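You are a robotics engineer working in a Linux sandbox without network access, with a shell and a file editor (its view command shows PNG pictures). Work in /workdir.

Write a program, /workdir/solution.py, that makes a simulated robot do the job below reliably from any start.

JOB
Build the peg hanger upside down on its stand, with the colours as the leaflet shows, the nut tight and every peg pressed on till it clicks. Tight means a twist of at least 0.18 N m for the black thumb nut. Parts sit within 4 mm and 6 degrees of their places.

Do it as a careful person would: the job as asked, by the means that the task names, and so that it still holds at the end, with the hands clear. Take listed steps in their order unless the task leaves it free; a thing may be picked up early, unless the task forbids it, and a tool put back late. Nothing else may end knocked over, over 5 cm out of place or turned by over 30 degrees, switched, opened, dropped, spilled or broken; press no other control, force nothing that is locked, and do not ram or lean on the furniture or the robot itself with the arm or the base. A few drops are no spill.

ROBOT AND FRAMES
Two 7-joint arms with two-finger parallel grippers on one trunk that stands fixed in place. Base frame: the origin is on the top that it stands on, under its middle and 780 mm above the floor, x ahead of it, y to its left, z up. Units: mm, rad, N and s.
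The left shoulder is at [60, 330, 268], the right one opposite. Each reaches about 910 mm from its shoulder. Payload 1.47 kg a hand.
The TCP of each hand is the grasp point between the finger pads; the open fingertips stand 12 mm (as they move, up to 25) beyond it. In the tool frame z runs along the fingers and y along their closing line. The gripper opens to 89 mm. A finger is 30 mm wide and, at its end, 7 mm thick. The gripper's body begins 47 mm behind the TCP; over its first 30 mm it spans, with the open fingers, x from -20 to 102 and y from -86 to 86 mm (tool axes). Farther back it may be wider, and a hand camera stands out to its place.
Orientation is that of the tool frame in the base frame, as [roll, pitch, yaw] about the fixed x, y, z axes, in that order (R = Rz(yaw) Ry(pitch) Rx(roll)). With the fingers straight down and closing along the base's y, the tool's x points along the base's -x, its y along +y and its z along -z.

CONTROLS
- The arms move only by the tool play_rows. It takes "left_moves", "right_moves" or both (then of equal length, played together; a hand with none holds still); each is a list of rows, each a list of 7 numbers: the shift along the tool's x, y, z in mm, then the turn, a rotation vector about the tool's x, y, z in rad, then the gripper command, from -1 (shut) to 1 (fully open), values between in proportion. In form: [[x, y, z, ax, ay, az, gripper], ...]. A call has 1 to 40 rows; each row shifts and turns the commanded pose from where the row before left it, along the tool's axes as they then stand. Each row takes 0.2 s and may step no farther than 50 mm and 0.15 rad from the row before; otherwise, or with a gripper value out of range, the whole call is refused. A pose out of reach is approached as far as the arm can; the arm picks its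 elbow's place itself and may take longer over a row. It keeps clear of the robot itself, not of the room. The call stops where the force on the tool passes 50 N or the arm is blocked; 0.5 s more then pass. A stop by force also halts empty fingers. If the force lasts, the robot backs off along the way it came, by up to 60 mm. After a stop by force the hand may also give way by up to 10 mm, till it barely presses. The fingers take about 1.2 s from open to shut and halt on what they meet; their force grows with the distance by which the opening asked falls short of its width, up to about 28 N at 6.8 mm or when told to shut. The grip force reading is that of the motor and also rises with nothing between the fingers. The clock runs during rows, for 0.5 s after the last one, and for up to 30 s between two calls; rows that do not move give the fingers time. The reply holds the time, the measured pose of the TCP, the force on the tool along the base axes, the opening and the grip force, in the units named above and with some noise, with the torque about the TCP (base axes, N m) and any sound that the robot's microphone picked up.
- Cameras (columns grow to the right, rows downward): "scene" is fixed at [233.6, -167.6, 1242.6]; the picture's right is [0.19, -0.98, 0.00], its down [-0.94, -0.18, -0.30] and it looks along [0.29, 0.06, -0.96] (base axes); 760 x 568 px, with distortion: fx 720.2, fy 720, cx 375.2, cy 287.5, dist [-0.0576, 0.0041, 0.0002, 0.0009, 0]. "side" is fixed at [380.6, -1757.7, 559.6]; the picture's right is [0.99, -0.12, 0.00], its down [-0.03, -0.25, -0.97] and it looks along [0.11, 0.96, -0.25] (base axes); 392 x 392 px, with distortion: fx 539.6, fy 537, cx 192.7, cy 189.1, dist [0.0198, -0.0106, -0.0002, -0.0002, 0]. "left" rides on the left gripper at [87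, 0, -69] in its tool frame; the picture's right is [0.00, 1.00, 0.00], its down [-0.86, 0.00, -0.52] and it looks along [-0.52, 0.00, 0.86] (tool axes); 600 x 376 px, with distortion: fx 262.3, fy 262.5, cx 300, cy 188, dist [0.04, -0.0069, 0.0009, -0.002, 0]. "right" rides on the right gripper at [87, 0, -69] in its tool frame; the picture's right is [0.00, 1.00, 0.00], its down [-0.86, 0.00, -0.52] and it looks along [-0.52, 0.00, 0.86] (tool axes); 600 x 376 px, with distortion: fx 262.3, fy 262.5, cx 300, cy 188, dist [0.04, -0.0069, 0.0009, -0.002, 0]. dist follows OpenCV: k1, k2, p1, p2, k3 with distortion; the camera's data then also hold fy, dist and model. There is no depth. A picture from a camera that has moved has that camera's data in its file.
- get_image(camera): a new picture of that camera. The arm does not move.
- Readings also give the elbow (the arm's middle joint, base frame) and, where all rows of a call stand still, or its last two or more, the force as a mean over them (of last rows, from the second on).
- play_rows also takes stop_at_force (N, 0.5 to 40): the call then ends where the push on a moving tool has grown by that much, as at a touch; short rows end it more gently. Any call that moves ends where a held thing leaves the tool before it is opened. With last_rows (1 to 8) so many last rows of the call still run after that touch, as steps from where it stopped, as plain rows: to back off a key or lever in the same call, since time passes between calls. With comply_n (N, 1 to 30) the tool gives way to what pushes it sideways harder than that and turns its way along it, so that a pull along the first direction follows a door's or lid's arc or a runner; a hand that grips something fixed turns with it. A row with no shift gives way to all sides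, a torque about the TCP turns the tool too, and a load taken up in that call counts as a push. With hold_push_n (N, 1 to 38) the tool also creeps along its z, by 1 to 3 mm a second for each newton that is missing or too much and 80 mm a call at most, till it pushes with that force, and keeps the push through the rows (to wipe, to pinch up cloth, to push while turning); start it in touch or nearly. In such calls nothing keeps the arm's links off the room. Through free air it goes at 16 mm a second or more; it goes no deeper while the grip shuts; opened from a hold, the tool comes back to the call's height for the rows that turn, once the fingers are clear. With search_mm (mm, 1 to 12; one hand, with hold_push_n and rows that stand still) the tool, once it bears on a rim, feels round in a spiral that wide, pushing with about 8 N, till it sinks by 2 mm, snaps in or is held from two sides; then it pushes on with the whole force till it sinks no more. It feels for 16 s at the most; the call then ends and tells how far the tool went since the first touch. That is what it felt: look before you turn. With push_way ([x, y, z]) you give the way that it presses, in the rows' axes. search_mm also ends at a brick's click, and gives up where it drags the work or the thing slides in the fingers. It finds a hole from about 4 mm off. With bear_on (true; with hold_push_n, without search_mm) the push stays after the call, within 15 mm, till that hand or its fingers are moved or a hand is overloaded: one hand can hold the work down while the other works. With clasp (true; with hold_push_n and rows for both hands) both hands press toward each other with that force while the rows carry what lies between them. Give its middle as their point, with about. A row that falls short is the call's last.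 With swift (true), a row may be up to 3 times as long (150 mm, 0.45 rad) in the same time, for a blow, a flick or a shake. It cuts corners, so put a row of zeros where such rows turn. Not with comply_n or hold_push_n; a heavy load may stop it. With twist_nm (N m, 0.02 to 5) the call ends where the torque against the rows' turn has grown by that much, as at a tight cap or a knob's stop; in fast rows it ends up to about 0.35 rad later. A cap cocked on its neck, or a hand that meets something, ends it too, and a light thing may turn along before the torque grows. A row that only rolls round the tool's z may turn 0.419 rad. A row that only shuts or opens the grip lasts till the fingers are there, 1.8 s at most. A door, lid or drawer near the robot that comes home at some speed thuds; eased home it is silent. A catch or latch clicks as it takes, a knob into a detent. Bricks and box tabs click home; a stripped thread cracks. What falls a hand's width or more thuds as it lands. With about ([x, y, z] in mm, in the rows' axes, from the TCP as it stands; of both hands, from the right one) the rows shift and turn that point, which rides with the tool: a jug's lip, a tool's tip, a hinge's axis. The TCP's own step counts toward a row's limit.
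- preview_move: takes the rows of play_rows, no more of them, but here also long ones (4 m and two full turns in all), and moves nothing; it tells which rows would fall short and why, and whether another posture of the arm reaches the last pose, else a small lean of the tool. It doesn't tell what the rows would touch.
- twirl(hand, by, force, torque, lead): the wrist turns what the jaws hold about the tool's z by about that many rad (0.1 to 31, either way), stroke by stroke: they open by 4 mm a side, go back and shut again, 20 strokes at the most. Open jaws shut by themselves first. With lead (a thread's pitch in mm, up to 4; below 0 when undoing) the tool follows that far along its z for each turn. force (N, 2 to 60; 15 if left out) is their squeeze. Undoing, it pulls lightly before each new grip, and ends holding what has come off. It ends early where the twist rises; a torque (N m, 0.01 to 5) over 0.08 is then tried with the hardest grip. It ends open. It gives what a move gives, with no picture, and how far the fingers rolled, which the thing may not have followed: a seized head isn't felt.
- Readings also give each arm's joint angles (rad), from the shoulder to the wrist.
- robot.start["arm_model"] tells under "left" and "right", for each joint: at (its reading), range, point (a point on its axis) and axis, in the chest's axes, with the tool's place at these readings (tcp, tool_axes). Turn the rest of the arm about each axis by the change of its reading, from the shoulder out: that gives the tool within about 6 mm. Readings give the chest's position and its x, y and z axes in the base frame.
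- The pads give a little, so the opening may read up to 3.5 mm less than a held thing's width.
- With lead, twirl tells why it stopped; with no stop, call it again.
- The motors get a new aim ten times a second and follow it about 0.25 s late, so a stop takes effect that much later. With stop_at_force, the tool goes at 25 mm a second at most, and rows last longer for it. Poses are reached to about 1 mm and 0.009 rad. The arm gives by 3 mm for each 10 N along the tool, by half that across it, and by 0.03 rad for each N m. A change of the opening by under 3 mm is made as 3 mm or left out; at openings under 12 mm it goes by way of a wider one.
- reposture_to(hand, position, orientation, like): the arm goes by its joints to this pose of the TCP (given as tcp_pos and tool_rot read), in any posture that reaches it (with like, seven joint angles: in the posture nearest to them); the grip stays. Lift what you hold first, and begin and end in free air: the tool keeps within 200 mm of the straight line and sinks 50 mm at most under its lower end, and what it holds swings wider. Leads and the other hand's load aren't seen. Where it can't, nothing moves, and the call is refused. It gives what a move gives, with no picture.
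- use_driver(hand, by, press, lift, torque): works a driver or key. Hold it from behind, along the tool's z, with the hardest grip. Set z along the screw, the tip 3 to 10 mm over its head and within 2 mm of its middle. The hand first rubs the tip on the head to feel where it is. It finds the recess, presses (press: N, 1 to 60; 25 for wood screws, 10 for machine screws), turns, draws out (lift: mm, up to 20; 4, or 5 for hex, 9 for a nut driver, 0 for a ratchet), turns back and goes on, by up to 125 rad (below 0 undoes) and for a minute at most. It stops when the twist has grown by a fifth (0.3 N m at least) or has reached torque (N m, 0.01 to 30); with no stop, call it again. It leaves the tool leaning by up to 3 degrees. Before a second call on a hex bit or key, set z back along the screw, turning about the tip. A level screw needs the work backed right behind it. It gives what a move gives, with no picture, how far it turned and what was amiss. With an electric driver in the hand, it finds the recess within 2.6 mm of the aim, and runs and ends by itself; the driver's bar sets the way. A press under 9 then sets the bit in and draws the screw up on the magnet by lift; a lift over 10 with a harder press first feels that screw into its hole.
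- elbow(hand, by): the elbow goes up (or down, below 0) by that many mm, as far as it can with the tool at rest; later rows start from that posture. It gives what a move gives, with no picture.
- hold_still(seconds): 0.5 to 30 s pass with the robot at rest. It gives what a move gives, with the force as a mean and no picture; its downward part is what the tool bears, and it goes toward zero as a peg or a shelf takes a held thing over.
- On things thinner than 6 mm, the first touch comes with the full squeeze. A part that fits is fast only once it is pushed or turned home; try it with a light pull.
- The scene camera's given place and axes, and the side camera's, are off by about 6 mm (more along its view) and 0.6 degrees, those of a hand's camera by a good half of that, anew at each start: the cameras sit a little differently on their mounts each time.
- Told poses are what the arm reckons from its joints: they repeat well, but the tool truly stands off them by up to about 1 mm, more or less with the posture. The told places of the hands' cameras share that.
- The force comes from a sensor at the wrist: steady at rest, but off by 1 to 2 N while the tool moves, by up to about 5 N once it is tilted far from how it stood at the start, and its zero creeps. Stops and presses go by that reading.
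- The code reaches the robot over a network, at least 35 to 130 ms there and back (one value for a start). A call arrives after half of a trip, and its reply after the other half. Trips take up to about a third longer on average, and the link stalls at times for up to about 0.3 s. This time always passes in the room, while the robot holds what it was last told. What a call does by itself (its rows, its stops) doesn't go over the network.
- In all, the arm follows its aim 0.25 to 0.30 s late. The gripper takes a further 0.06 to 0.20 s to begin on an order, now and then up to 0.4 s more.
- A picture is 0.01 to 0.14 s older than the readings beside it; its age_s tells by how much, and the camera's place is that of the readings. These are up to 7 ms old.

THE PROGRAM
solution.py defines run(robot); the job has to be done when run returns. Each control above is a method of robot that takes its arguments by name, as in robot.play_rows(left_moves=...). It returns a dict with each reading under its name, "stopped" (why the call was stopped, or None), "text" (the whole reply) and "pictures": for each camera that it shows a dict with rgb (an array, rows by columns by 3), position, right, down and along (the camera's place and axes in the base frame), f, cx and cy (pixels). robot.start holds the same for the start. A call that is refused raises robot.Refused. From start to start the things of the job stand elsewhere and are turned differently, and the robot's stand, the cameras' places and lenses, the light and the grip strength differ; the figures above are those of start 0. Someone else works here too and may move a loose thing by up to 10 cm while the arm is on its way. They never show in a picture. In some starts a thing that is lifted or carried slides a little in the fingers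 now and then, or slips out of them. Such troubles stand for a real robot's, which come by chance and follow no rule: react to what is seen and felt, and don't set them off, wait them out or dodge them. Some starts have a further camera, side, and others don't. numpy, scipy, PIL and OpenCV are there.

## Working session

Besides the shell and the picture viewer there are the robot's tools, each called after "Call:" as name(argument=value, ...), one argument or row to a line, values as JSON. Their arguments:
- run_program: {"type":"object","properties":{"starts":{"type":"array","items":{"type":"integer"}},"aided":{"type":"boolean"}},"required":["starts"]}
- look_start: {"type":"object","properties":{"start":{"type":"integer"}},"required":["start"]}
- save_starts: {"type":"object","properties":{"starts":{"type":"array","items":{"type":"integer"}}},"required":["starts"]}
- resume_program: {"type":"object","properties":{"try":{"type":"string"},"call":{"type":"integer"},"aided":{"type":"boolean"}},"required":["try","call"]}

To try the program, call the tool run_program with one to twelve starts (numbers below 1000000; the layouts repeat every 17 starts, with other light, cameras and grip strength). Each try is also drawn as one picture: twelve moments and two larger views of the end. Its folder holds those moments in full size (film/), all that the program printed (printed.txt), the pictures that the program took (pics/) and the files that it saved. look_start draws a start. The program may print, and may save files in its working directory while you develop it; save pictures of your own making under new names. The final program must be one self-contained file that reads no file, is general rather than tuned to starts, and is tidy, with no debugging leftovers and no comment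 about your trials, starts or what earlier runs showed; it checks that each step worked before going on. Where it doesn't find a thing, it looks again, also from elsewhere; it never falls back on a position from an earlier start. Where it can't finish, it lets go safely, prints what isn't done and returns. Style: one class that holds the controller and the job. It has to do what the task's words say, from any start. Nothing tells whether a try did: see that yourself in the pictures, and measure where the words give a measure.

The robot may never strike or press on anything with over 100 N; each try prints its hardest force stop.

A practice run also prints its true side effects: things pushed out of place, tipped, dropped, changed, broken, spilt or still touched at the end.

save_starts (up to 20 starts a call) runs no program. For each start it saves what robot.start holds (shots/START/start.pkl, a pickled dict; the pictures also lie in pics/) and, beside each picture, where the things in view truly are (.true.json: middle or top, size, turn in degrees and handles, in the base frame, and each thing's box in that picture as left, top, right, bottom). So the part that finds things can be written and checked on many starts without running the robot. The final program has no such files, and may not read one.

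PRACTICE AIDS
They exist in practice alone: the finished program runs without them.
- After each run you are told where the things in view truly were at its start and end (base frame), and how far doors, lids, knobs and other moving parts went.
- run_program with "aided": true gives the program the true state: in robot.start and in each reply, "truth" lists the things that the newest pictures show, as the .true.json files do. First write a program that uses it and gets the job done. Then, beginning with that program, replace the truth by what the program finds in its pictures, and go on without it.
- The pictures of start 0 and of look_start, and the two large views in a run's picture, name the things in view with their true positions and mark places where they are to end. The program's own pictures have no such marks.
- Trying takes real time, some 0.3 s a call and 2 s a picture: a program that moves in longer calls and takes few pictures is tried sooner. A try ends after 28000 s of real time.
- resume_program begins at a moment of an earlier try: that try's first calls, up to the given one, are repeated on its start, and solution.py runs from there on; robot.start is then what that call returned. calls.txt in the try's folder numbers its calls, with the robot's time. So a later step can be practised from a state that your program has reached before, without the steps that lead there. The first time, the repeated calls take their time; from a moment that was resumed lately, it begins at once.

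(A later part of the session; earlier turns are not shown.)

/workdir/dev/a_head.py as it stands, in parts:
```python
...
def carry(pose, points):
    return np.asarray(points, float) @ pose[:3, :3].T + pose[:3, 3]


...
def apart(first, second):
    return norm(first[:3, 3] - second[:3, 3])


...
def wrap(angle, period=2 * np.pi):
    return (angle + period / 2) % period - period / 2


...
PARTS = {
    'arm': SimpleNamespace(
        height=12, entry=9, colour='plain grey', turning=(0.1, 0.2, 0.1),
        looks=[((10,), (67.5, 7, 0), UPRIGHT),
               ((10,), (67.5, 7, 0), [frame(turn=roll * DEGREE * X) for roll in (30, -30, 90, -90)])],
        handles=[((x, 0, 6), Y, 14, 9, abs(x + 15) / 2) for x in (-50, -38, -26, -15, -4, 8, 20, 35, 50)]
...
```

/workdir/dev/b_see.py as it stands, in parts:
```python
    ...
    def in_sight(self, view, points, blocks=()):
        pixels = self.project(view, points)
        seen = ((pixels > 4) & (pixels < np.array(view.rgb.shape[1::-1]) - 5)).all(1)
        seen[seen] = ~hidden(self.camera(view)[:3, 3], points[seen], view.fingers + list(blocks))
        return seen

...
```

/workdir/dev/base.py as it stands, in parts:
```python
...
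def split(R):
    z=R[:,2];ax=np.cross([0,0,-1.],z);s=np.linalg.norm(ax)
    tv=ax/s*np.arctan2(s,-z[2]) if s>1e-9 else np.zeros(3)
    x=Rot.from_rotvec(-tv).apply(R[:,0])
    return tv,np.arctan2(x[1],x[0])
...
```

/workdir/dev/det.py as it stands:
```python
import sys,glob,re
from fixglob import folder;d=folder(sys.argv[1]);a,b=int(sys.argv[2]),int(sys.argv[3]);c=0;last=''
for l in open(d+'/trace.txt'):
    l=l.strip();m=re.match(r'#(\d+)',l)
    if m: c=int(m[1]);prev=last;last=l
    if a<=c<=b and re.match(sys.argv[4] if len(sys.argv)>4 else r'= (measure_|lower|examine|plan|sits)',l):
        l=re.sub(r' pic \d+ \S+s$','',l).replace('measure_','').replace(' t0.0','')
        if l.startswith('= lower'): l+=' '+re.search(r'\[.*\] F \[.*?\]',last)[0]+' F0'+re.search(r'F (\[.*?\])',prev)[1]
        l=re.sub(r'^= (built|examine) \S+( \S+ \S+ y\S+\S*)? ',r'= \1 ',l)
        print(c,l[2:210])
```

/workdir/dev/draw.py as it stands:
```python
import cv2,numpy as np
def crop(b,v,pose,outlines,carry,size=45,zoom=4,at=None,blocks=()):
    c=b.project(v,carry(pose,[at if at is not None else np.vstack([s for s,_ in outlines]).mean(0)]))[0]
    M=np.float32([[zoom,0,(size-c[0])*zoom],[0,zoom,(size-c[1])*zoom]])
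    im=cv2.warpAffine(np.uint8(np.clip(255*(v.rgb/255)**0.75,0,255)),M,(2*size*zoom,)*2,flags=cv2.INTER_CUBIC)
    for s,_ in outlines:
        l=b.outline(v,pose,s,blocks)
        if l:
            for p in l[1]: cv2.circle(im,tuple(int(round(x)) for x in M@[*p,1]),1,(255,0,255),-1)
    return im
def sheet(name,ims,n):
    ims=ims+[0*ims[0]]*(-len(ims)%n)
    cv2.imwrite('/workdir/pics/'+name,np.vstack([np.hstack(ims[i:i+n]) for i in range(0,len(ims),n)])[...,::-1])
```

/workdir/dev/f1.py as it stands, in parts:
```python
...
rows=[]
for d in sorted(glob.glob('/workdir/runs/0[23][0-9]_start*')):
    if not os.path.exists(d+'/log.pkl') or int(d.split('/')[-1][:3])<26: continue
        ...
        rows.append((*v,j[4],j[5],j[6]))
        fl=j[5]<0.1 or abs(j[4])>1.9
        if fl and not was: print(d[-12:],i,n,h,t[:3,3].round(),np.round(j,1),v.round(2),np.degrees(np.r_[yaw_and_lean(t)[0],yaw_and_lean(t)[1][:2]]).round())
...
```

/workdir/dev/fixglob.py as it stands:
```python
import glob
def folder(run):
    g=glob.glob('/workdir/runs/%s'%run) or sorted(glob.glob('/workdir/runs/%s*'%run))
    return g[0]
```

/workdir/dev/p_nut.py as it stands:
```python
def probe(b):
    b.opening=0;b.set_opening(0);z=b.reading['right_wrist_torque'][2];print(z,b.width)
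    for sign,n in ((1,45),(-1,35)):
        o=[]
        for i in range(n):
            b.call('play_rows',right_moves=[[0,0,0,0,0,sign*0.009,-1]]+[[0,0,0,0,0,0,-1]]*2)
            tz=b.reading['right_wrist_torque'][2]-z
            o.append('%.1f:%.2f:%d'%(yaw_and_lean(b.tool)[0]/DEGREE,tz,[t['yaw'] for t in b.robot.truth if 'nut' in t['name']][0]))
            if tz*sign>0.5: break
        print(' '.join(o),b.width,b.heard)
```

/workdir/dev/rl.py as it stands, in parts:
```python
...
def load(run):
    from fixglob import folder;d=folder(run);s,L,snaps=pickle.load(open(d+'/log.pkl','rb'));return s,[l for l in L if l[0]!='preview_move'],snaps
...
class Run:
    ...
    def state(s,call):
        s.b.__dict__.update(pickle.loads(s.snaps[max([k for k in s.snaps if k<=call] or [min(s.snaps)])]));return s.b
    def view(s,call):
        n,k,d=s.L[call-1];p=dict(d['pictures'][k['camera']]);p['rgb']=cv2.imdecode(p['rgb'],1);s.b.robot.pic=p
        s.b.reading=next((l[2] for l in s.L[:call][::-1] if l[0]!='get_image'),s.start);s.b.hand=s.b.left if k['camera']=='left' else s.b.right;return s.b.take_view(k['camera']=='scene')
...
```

```bash
cd /workdir/dev; sed -i "s#0\[23\]\[0-9\]_start\*#'+sys.argv[1]+'_start*#; s#fl=j\[5\]<0.1#fl=j[5]<0.0#" f1.py; python f1.py 036 | head -12 | cut -c1-160; d=/workdir/runs/036_start116; awk '/> mount arm call 84/,/> put_aside/' $d/trace.txt | cut -c1-190 | grep -v "play_" ; awk '/> mount nut call 212/,/> straighten/' $d/trace.txt | cut -c1-230 | grep -v "sits\|^ *#24" | head -48
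```

```text
036_start116 136 play_rows right [ 359. -128.   94.] [ 1.5 -0.4 -0.9  3.   0.4 -0.3 -0.7] [ 0.26  0.2  -0.94] [49.  0. 34.]
036_start306 214 play_rows right [ 450. -135.   36.] [-2.2 -0.2  2.6  2.5 -2.   0.2  2.4] [ 0.33 -0.32 -0.89] [-1. -0. 34.]
[[-3.05433, 3.05433], [-2.02458, 2.05949], [-3.05433, 3.05433], [-0.05236, 3.15905], [-3.05433, 3.05433], [-1.65806, 3.10669], [-3.05433, 3.05433]]
5805
bend vs j6 [-0.21 -0.03 -0.    0.02  0.08]
[[-1.    0.    0.06 -0.02  1.63  0.01]
 [-0.55  0.32 -0.77 -0.48  0.69  1.04]
 [-0.92 -0.   -0.39  0.02  1.17  1.52]
 [-0.92 -0.   -0.38 -0.21  1.2  -1.39]
 [-0.62 -0.08 -0.78 -0.13  0.67 -0.4 ]
 [-0.85 -0.   -0.52  0.06  1.02  2.  ]
 [-0.56  0.28 -0.78  0.65  0.75  1.74]]
> mount arm call 84
 > fetch arm [seatP(410.2 -38.7 89.4 y179.8 t0.0)] call 84
  > pick armP(258.7 -322.4 8.5 y-65.9 t0.0)s1.04 [seatP(410.2 -38.7 89.4 y179.8 t0.0)] call 84
   = plan armP(258.7 -322.4 8.5 y-65.9 t0.0)s1.04 -> grasp(c19 o28 T(-11.0 0.0 30.9 y180.0 p40 r-0))  pic 25 0.1s
   = travel T(271.3 -350.5 89.3 y114.1 p40 r0) -> True  pic 25 0.0s
   = examine arm -> armP(258.1 -322.8 8.8 y-65.9 t0.0)s1.04 TRUE [259.0, -322.0, 19.0] y-66.0 t0 d[0.9 0.8 0.2] pic 26 0.1s
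   = grip_confirmed -> True fit(T(-28.0 -0.5 16.5 y179.9 p-40 r-0) 0.74 n53) pic 27 0.0s
  < pick -> True  pic 27 0.3s
 < fetch -> None  pic 27 0.9s
 > insert [seatP(410.2 -38.7 89.4 y179.8 t0.0)] call 94
    preview:  row 5 (row 5: the arm would meet the robot's body; short by 49.0 mm and 0.279 rad; another posture of the arm reaches the
 < insert -> None  pic 27 0.0s
 > put_aside call 94
> mount nut call 212
 > fetch nut [24] call 212
  > pick nutP(490.3 -207.0 8.8 y44.7 t0.0)s0.96 [24] call 212
   = plan nutP(490.3 -207.0 8.8 y44.7 t0.0)s0.96 -> grasp(c14 o42 T(1.2 1.2 31.0 y45.0 p28 r-0))  pic 48 0.5s
     #213 play_ t464 r [489.8, -235.7, 149.8] F [0.1, 0.4, 0.0] w 42.1 j -2.2 -0.0 2.3 2.3 0.7 0.9 -2.0 
     #214 play_ t467 r [490.2, -235.7, 97.8] F [0.1, 0.3, 0.2] w 42.1 j -2.4 -0.2 2.4 2.3 0.8 0.9 -2.2 
   = travel T(490.2 -235.8 97.2 y89.7 p28 r0) -> True  pic 48 0.0s
   = examine nut -> nutP(490.0 -207.5 8.8 y44.7 t0.0)s1.03 TRUE [490.0, -207.0, 16.0] y146.0 t0 d[0.  0.5 0.7] pic 49 0.0s
     #216 play_ t469 r [490.1, -231.5, 88.4] F [0.2, 0.3, 0.1] w 42.1 j -2.4 -0.2 2.4 2.3 0.9 0.9 -2.2 
     #217 play_ t471 r [490.6, -214.8, 55.6] F [0.2, 0.3, 0.1] w 42.1 j -2.4 -0.3 2.4 2.3 1.0 0.8 -2.3 
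     #218 play_ t473 r [490.2, -205.5, 39.7] F [0.1, 0.2, 0.1] w 42.1 j -2.4 -0.4 2.5 2.3 1.1 0.8 -2.3 
     #219 play_ t474 r [490.1, -205.4, 39.8] F [0.2, 0.2, 0.4] w 27.3 j -2.4 -0.4 2.5 2.3 1.1 0.8 -2.3 
   = grip_confirmed -> True fit(T(-17.3 -0.0 25.4 y45.0 p20 r-20) 0.05 n3) pic 50 0.0s
     #221 play_ t476 r [489.8, -205.3, 51.5] F [0.2, 0.2, -0.1] w 27.3 j -2.4 -0.3 2.5 2.3 1.0 0.8 -2.3 
     #222 play_ t478 r [488.6, -230.3, 98.6] F [0.2, 0.3, -0.4] w 27.3 j -2.3 -0.2 2.4 2.3 0.8 0.9 -2.2 
  < pick -> True  pic 50 0.7s
 < fetch -> None  pic 50 0.9s
 > insert [24] call 222
    #223 play_ t480 r [507.7, -55.8, 226.2] F [0.2, 0.2, 0.0] w 27.3 j -2.3 -0.4 2.5 1.6 0.6 1.5 -2.2 
  = travel T(508.6 -56.6 226.4 y134.1 p28 r-0) -> True  pic 50 0.0s
  = measure_grip . -> None 0.21 n13 0.44 n27 slid [-2.  -0.2  4.1] now P(509.2 -57.6 190.7 y88.7 t0.4)TRUE [509.0, -57.0, 202.0] y-169.0 t0 d[-0.1  0.6  4.8] pic 51 0.0s
  = measure_hub [.] -> True fit(P(490.6 -38.1 89.4 y89.1 t0.0) 1.00 n13) fit(P(490.7 -38.2 89.4 y89.1 t0.0) 1.00 n13) pic 51 0.0s
    #225 play_ t484 r [489.0, -36.6, 181.6] F [0.2, 0.2, 0.0] w 27.3 j -2.2 -0.4 2.5 1.8 0.7 1.4 -2.3 
    #226 play_ t485 r [489.3, -36.8, 176.0] F [0.2, 0.3, -0.1] w 27.3 j -2.2 -0.4 2.5 1.8 0.7 1.3 -2.3 
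    #227 play_ t486 r [489.7, -36.3, 172.5] F [0.1, 0.3, -0.2] w 27.3 j -2.2 -0.4 2.5 1.8 0.7 1.3 -2.3 
    #228 play_ t487 r [489.3, -36.1, 169.7] F [0.2, 0.3, -0.2] w 27.3 j -2.2 -0.4 2.5 1.8 0.7 1.3 -2.3 
    #229 play_ t493 r [489.7, -36.3, 147.2] F [-0.2, 0.2, 0.5] w 27.3 j -2.2 -0.4 2.6 1.8 0.7 1.3 -2.3 stopped in row 24 (right hand): touch
  = lower P(490.7 -38.2 117.4 y89.1 t0.0) -> -5.65  pic 51 0.0s
    #230 play_ t495 r [489.6, -36.2, 177.8] F [0.1, 0.1, -1.4] w 27.3 j -2.2 -0.4 2.5 1.8 0.7 1.4 -2.3 
    #231 play_ t498 r [489.8, -22.3, 207.3] F [0.2, 0.0, -0.6] w 27.7 j -2.5 -0.7 3.1 1.1 0.1 1.8 -3.1 right hand out of reach, approached as far as the arm can: row 10 (row 10: joint 3, 7 at its end (1 is at the shoulder); short 
    #232 play_ t498 r [488.6, -20.5, 207.3] F [0.2, 0.1, -0.6] w 27.7 j -2.5 -0.7 3.1 1.1 0.1 1.8 -3.1 right hand out of reach, approached as far as the arm can: row 1 (row 1: joint 3, 7 at its end (1 is at the shoulder); short by
    #233 play_ t499 r [488.1, -19.8, 208.4] F [0.3, 0.1, -0.6] w 27.7 j -2.5 -0.7 3.1 1.1 0.1 1.8 -3.1 right hand out of reach, approached as far as the arm can: row 1 (row 1: joint 3, 7 at its end (1 is at the shoulder); short by
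    #234 play_ t500 r [488.1, -19.7, 208.4] F [0.2, 0.1, -0.5] w 27.7 j -2.5 -0.7 3.1 1.1 0.1 1.8 -3.1 right hand out of reach, approached as far as the arm can: row 1 (row 1: joint 3, 7 at its end (1 is at the shoulder); short by
    #235 play_ t504 r [483.7, -62.3, 230.9] F [0.1, 0.4, 0.0] w 27.7 j -2.0 0.1 2.5 2.3 0.4 0.7 -1.1 
  = measure_grip . -> None 0.10 n6 0.48 n30 slid [-0.5 -0.  -2.9] now P(482.5 -66.0 197.7 y29.2 t0.7)TRUE [482.0, -66.0, 207.0] y124.0 t1 d[-0.5 -0.1  2.8] pic 52 0.0s
  = measure_hub [.] -> False fit(P(491.0 -38.1 89.4 y89.1 t0.0) 0.71 n5) fit(P(491.2 -38.1 89.4 y89.1 t0.0) 0.62 n5) pic 52 0.0s
    #237 play_ t508 r [490.3, -34.0, 179.6] F [0.1, 0.3, 0.0] w 27.7 j -1.9 -0.1 2.4 2.3 0.7 0.6 -1.3 
    #238 play_ t509 r [491.4, -33.4, 174.1] F [-0.1, 0.3, 0.0] w 27.7 j -1.9 -0.1 2.4 2.2 0.8 0.6 -1.4 
    #239 play_ t510 r [491.5, -33.6, 170.1] F [0.1, 0.3, 0.0] w 27.7 j -1.9 -0.1 2.4 2.3 0.8 0.6 -1.4 
  = lower P(489.8 -36.7 117.4 y29.1 t0.0) -> 2.09  pic 52 0.0s
 < insert -> seatP(490.7 -38.2 117.4 y29.1 t0.0)  pic 52 0.5s
 = release -> nutP(489.5 -37.3 119.4 y28.9 t0.3)s0.96  pic 52 0.0s
 > inspect call 244
  = travel T(503.0 -57.6 219.8 y-55.8 p0 r-0) -> True  pic 52 0.0s
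  = travel T(478.0 -18.4 219.8 y124.2 p0 r-0) -> True  pic 53 0.0s
  = measure_hub [. .] -> True fit(P(489.6 -38.9 89.4 y89.1 t0.0) 0.91 n39) fit(P(489.5 -39.0 89.4 y89.1 t0.0) 0.85 n40) pic 54 0.1s
   skews [1.6 0.4 1.2 2.1] stray - hub [-1.4 -0. ] TRUE [(0, -1), (1, -2), (2, -1), (3, 0)] [-1.0]
 < inspect -> None  pic 54 0.7s
```

```bash
cd /workdir/dev; python det.py 036_start306 30 285 '[=<>] (plan |examine|find nut|hunt|slide|put_aside|grip_conf|lower|measure_grip)' | awk '$1>228 || /nut/' | cut -c1-215; awk '/> tighten/,/< tighten/' /workdir/runs/036_start318/trace.txt | grep -E "twirl|twist|torque|built" | cut -c1-330
```

```text
31 find nut -> None 
55 hunt nut P(227.9 -297.4 8.4 y44.7) call 55
57 find nut -> None nutP(320.5 -391.5 12.1 y-135.4 t42.5)s0.74 TRUE [319.0, -397.0, 13.0] y-111.0 t39 d[ 1.3 -2.1 -3.9]
60 find nut -> None nutP(322.0 -393.4 8.2 y-135.3 t40.8)s0.80 TRUE [319.0, -397.0, 13.0] y-111.0 t39 d[-0.1 -0.5 -0.1]
232 plan nutP(322.0 -393.4 8.2 y-135.3 t40.8)s0.80 -> grasp(c3 o42 T(-1.6 0.0 28.1 y-180.0 p5 r-0)) 
235 examine -> nutP(317.1 -398.1 -0.7 y-133.6)s0.88 TRUE [318.0, -397.0, 13.0] y-109.0 t40 d[0.9 1.1 7.2]
235 examine -> nutP(320.1 -394.1 6.6 y-134.6 t30.9)s0.87 TRUE [318.0, -397.0, 13.0] y-109.0 t40 d[-0.2 -0.2  0.8]
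235 plan nutP(320.1 -394.1 6.6 y-134.6 t30.9)s0.80 -> grasp(c13 o42 T(-4.1 -2.3 30.2 y-150.0 p17 r-0)) 
238 examine -> nutP(317.2 -398.3 -0.6 y-133.0)s0.96 TRUE [318.0, -397.0, 13.0] y-109.0 t40 d[0.8 1.3 7.1]
238 examine -> nutP(318.6 -394.4 5.4 y-133.8 t25.6)s0.84 TRUE [318.0, -397.0, 13.0] y-109.0 t40 d[ 0.5 -0.   1.8]
238 plan nutP(318.6 -394.4 5.4 y-133.8 t25.6)s0.80 -> grasp(c13 o42 T(-3.3 -3.3 30.2 y-135.0 p17 r0)) 
241 examine -> nutP(317.0 -398.4 -0.6 y-132.0)s0.96 TRUE [318.0, -397.0, 13.0] y-109.0 t40 d[1.  1.4 7.1]
241 examine -> nutP(317.0 -398.3 -0.6 y-130.5)s0.92 TRUE [318.0, -397.0, 13.0] y-109.0 t40 d[1.  1.3 7.1]
241 plan nutP(317.0 -398.3 -0.6 y-130.5)s0.80 -> grasp(c18 o42 T(5.1 -0.0 30.5 y180.0 p-20 r-0)) 
245 examine -> None 
245 find nut -> None 
245 hunt nut T(327.8 -384.7 90.8 y49.7 p-20 r0) call 246
247 find nut -> None 
249 find nut -> None nutP(322.8 -392.2 13.4 y44.1 t90.0)s0.63 TRUE [318.0, -397.0, 13.0] y-109.0 t40 d[-0.2 -0.2 -0.4]
249 hunt -> None 
249 plan nutP(322.8 -392.2 13.4 y44.1 t90.0)s0.63 -> None 
249 plan nutP(322.8 -392.2 13.4 y44.1 t90.0)s0.63 -> grasp(c130 o42 P(-17.5 0.0 14.0 y180.0 t70.0)) 
253 examine -> nutP(321.4 -394.1 12.5 y-134.3 t51.5)s0.84 TRUE [318.0, -397.0, 13.0] y-109.0 t40 d[ 0.2  0.8 -3.5]
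253 examine -> nutP(323.2 -392.3 13.4 y45.7 t90.0)s0.64 TRUE [318.0, -397.0, 13.0] y-109.0 t40 d[-0.5 -0.2 -0.4]
258 grip_confirmed -> True fit(P(-18.9 -0.0 12.3 y-180.0 t70.1) 0.31 n15)
261 put_aside call 261
264 grip . -> None 0.27 n13 0.58 n30 slid [1.6 0.  0.7] now P(368.8 -373.6 87.2 y89.3 t79.9)TRUE [369.0, -368.0, 87.0] y117.0 t40 d[ 0.1 -0.8 -1.3]
270 lower P(368.8 -375.3 22.4 y-89.6 t90.0) -> 1.98  [369.1, -359.8, 39.5] F [0.5, -0.6, -0.4] F0[0.7, -0.6, -0.9]
273 put_aside -> None 
273 plan nutP(368.9 -375.2 24.4 y-116.8 t90.1)s0.63 -> None 
273 plan nutP(368.9 -375.2 24.4 y-116.8 t90.1)s0.63 -> grasp(c17 o42 T(-18.8 -0.0 3.5 y180.0 p-56 r0)) 
276 examine -> None 
276 find nut -> None nutP(370.1 -380.0 8.3 y44.7)s0.91 TRUE [369.0, -379.0, 16.0] y112.0 t0 d[-1.1  1.   1.2]
279 find nut -> None nutP(370.4 -379.5 8.4 y44.7)s0.86 TRUE [369.0, -379.0, 16.0] y112.0 t0 d[-1.4  0.5  1.1]
279 plan nutP(370.4 -379.5 8.4 y44.7)s0.86 -> grasp(c5 o42 T(-2.9 0.0 29.1 y-180.0 p10 r-0)) 
283 examine -> nutP(369.8 -379.1 8.4 y44.7)s1.06 TRUE [369.0, -379.0, 16.0] y112.0 t0 d[-0.8  0.1  1.1]
 = measure_built nutP(491.2 -36.5 117.4 y-165.4 t0.0)s0.97 -> True fit(P(491.2 -36.5 117.4 y-165.4 t0.0) 0.98 n45)TRUE [491.0, -37.0, 123.0] y83.0 t0 d[-0.2 -0.5 -0.9] pic 54 0.0s
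   #232 twirl t571 r [490.2, -37.7, 144.8] F [-0.1, 0.3, -0.7] w 41.9 j 0.3 0.3 0.3 2.0 -0.1 0.9 0.5 fingers rolled: 13.003 | strokes: 6
 = measure_built nutP(491.2 -36.6 114.9 y-165.4 t0.0)s0.97 -> True fit(P(491.2 -36.6 114.9 y-165.4 t0.0) 0.89 n41)TRUE [490.0, -38.0, 120.0] y59.0 t0 d[-1.2 -1.4 -1.4] pic 55 0.0s
   #240 twirl t633 r [490.2, -37.4, 141.9] F [0.2, 0.4, -1.2] w 39.7 j 0.4 0.3 0.3 2.0 -0.1 0.9 0.5 fingers rolled: 13.003 | strokes: 6
 = measure_built nutP(491.2 -36.6 112.2 y-165.4 t0.0)s0.97 -> True fit(P(491.2 -36.6 112.2 y-165.4 t0.0) 0.93 n43)TRUE [491.0, -37.0, 118.0] y35.0 t0 d[-0.2 -0.4 -0.7] pic 56 0.0s
   #248 twirl t693 r [490.6, -37.3, 138.2] F [0.7, 0.3, -1.4] w 41.6 j 0.5 0.3 0.1 2.0 -0.0 0.9 1.7 fingers rolled: 11.467 | strokes: 6 | stopped: the twist at the wrist rose to the torque asked for
 = bears_twist -> False [-0.04, 0.11, 0.16] pic 56 0.0s
 = measure_built nutP(491.7 -36.3 109.9 y-165.4 t0.0)s0.97 -> True fit(P(491.7 -36.3 109.9 y-165.4 t0.0) 1.00 n26)TRUE [491.0, -37.0, 115.0] y79.0 t0 d[-0.7 -0.7 -1.4] pic 57 0.0s
   #258 twirl t730 r [491.8, -36.4, 138.8] F [0.4, 0.8, -1.2] w 41.6 j 0.4 0.3 0.2 2.0 -0.1 0.9 0.2 fingers rolled: 0.017 | strokes: 2 | stopped: the twist at the wrist rose to the torque asked for
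 = bears_twist -> False [-0.12, 0.05, 0.15] pic 57 0.0s
 = measure_built nutP(491.5 -36.5 110.0 y-165.4 t0.0)s0.97 -> True fit(P(491.5 -36.5 110.0 y-165.4 t0.0) 0.96 n25)TRUE [491.0, -37.0, 115.0] y75.0 t0 d[-0.5 -0.5 -1.5] pic 58 0.0s
   #268 twirl t764 r [492.0, -36.2, 138.7] F [0.5, 0.6, -1.1] w 41.9 j 0.4 0.3 0.2 2.0 -0.1 0.9 0.2 fingers rolled: 0.035 | strokes: 2 | stopped: the twist at the wrist rose to the torque asked for
   #270 play_ t770 r [491.9, -36.4, 138.7] F [0.5, 0.2, -0.8] w 28.0 j 0.4 0.3 0.2 2.0 -0.1 0.9 0.2 stopped in row 19 (right hand): the torque grew by the amount asked; the commanded pose is now the measured one
 = bears_twist -> True [-0.02, 0.04, 0.1] pic 58 0.0s
```

```bash
cd /workdir/dev; cat > n1.py <<'E'
from rl import *
R=Run('036_start306');b=R.state(233)
ims=[]
nut=[p for p in b.loose if p.name=='nut'][0]
for c in [p for p in R.pics if p<62 or 233<p<260][1:]:
    v=R.view(c)
    if b.in_sight(v,carry(nut.pose,[6*Z]))[0]:
        d=apart(v.pose,nut.pose);z=max(int(round(d/55)),2)
        im=crop(b,v,nut.pose,PARTS['nut'].fine,carry,size=130//z,zoom=z);ims.append(cv2.resize(im,(260,260)));print(c,round(d))
sheet('c10_c.png',ims,4)
E
python n1.py
```

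```text
5 371
12 454
32 466
58 302
61 274
236 185
239 189
242 188
246 166
248 270
250 270
254 184
259 137
```

View /workdir/pics/c10_c.png

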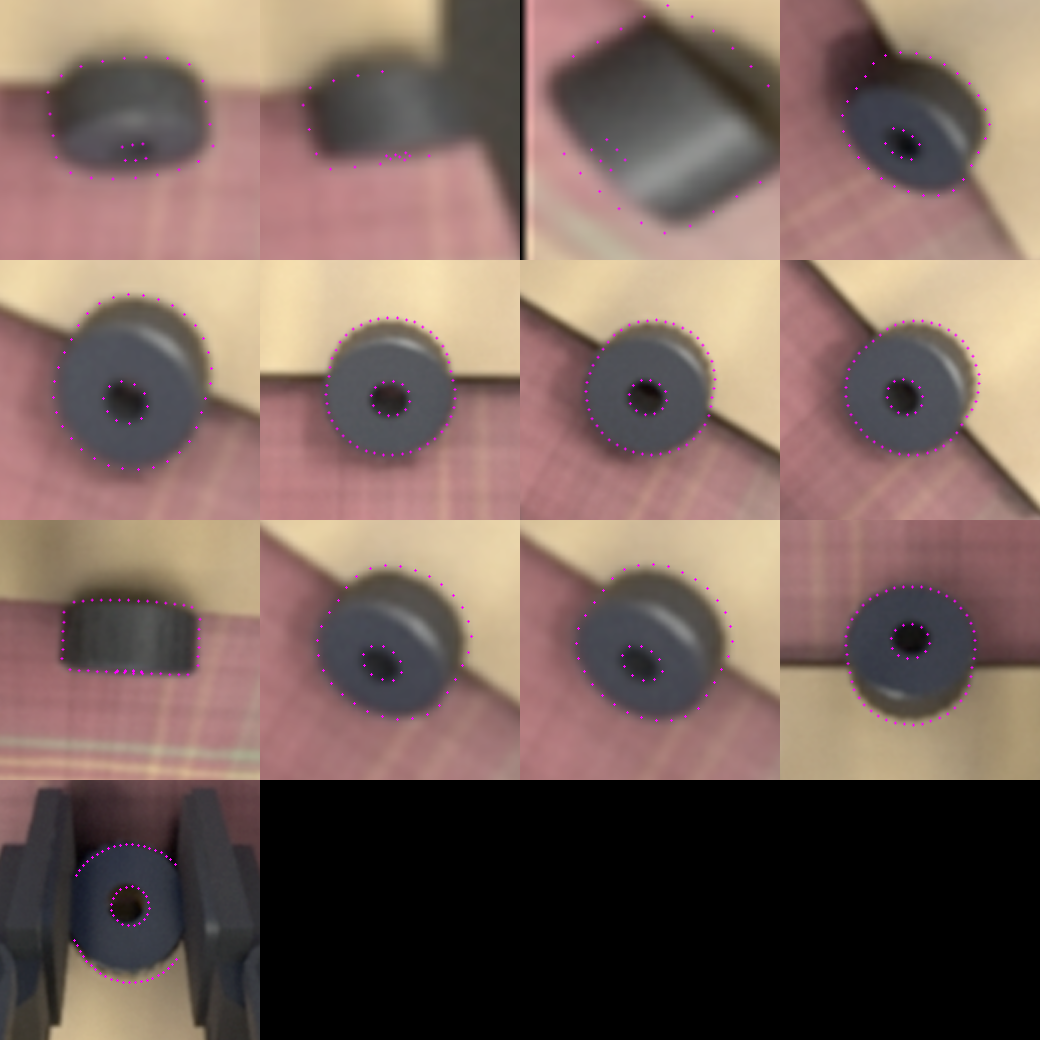

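```bash
cd /workdir/dev; cat > tw.py <<'E'
from rl import *
for d in sorted(glob.glob('/workdir/runs/%s*'%sys.argv[1])):
    s,L,_=load(d.split('/')[-1]);o=[]
    for i,(n,k,r) in enumerate(L):
        if 'twist_nm' in k:
            tw=L[i-2][2];g=L[i-1][2]
            y=lambda r:np.degrees(r['right_tool_rot'][2])
            ty=lambda r,w:[t['yaw'] for t in r.get('truth',[]) if w in t['name']]
            nx=next(l[2] for l in L[i:] if l[0]=='get_image')
            o.append('twirl %.2f rolled %.2f | grip %.2f F%.0f | end %.2f turned %.1f %s nut %s hub %s'%(tw['right_wrist_torque'][2],tw['fingers rolled'],g['right_wrist_torque'][2],g['right_grasp_force'],r['right_wrist_torque'][2],wrap(y(r)-y(g),360),(r['stopped'] or '')[:20],ty(nx,'nut'),ty(nx,'hub')))
    print(d[-3:],'\n    '.join(o))
E
python tw.py 036; grep -n "twirl" -B1 -A8 p_nut.py | head -50
```

```text
116 twirl -0.02 rolled 12.01 | grip -0.01 F28 | end 0.06 turned -0.9 stopped in row 8 (ri nut [111.0] hub [43.0]
306 twirl 0.00 rolled 11.43 | grip 0.00 F28 | end 0.08 turned -1.1 stopped in row 8 (ri nut [138.0] hub [43.0]
307 twirl -0.01 rolled 11.43 | grip -0.01 F28 | end 0.02 turned -1.1 stopped in row 9 (ri nut [166.0] hub [43.0]
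308 twirl -0.01 rolled 11.55 | grip -0.01 F28 | end 0.07 turned -3.6 stopped in row 18 (r nut [10.0] hub [43.0]
310 twirl 0.01 rolled 11.45 | grip 0.01 F28 | end 0.09 turned -2.9 stopped in row 17 (r nut [-67.0] hub [43.0]
311 twirl 0.01 rolled 11.35 | grip 0.01 F28 | end 0.08 turned -3.5 stopped in row 20 (r nut [63.0] hub [43.0]
312 twirl -0.01 rolled 11.43 | grip -0.01 F28 | end 0.06 turned -1.4 stopped in row 10 (r nut [-144.0] hub [43.0]
314 twirl 0.00 rolled 11.43 | grip 0.00 F28 | end 0.08 turned -1.0 stopped in row 9 (ri nut [-46.0] hub [43.0]
315 twirl 0.01 rolled 11.85 | grip 0.01 F28 | end 0.08 turned -3.6 stopped in row 20 (r nut [-27.0] hub [43.0]
316 twirl 0.00 rolled 11.54 | grip 0.00 F28 | end 0.07 turned -0.5 stopped in row 7 (ri nut [-84.0] hub [43.0]
317 twirl -0.01 rolled 11.73 | grip -0.01 F28 | end 0.08 turned -0.5 stopped in row 7 (ri nut [50.0] hub [43.0]
318 twirl 0.02 rolled 11.47 | grip 0.02 F28 | end 0.16 turned -8.8  nut [79.0] hub [43.0]
    twirl 0.02 rolled 0.02 | grip 0.01 F28 | end 0.15 turned -8.7  nut [75.0] hub [43.0]
    twirl 0.02 rolled 0.04 | grip 0.02 F28 | end 0.10 turned -3.6 stopped in row 19 (r nut [68.0] hub [43.0]
```

```bash
cd /workdir/dev; cat > tw2.py <<'E'
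from rl import *
for d in sorted(sum([glob.glob('/workdir/runs/%s*'%a) for a in sys.argv[1:]],[])):
    s,L,_=load(d.split('/')[-1]);o=[];first=None;tot=0
    ty=lambda r,w:[t['yaw'] for t in r.get('truth',[]) if w in t['name']]
    for i,(n,k,r) in enumerate(L):
        if n=='twirl':
            pv=next(l[2] for l in L[:i][::-1] if l[0]=='get_image');nx=next(l[2] for l in L[i:] if l[0]=='get_image')
            if first is None: first=ty(pv,'nut')[0]-ty(pv,'hub')[0]
            tot+=r['fingers rolled']
            a=first-(ty(nx,'nut')[0]-ty(nx,'hub')[0]);a=np.degrees(tot)+wrap(a-np.degrees(tot),360)
            o.append('%.0f/%.0f'%(a,np.degrees(tot)))
    print(d[-12:],o)
E
python tw2.py 036 031 035
```

```text
031_start100 ['741/745', '1486/1490', '2167/2145']
031_start103 ['743/745', '1484/1490', '2172/2149']
031_start109 ['744/745', '1485/1490', '2181/2176']
031_start112 ['735/745', '1476/1490', '2172/2177']
031_start113 ['743/745', '1485/1490', '2178/2173']
031_start114 ['741/745', '1483/1490', '2180/2144']
031_start115 []
031_start116 []
031_start226 ['743/745', '1481/1490', '2164/2174']
031_start242 ['742/745', '1486/1490', '2173/2157']
031_start254 ['741/745', '1482/1490', '2167/2145']
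031_start258 ['737/745', '1480/1490', '2171/2176']
035_start115 ['743/745', '1487/1490', '2168/2186']
036_start116 ['742/745', '1484/1490', '2174/2178']
036_start306 ['740/745', '1482/1490', '2177/2145']
036_start307 ['738/745', '1482/1490', '2166/2145']
036_start308 ['742/745', '1483/1490', '2170/2152']
036_start310 ['742/745', '1483/1490', '2167/2146']
036_start311 ['742/745', '1481/1490', '2169/2140']
036_start312 ['737/745', '1479/1490', '2171/2145']
036_start314 ['745/745', '1488/1490', '2175/2145']
036_start315 ['742/745', '1480/1490', '2168/2169']
036_start316 ['743/745', '1488/1490', '2171/2151']
036_start317 ['744/745', '1488/1490', '2176/2162']
036_start318 ['742/745', '1486/1490', '2162/2147', '2166/2148', '2173/2150']
```

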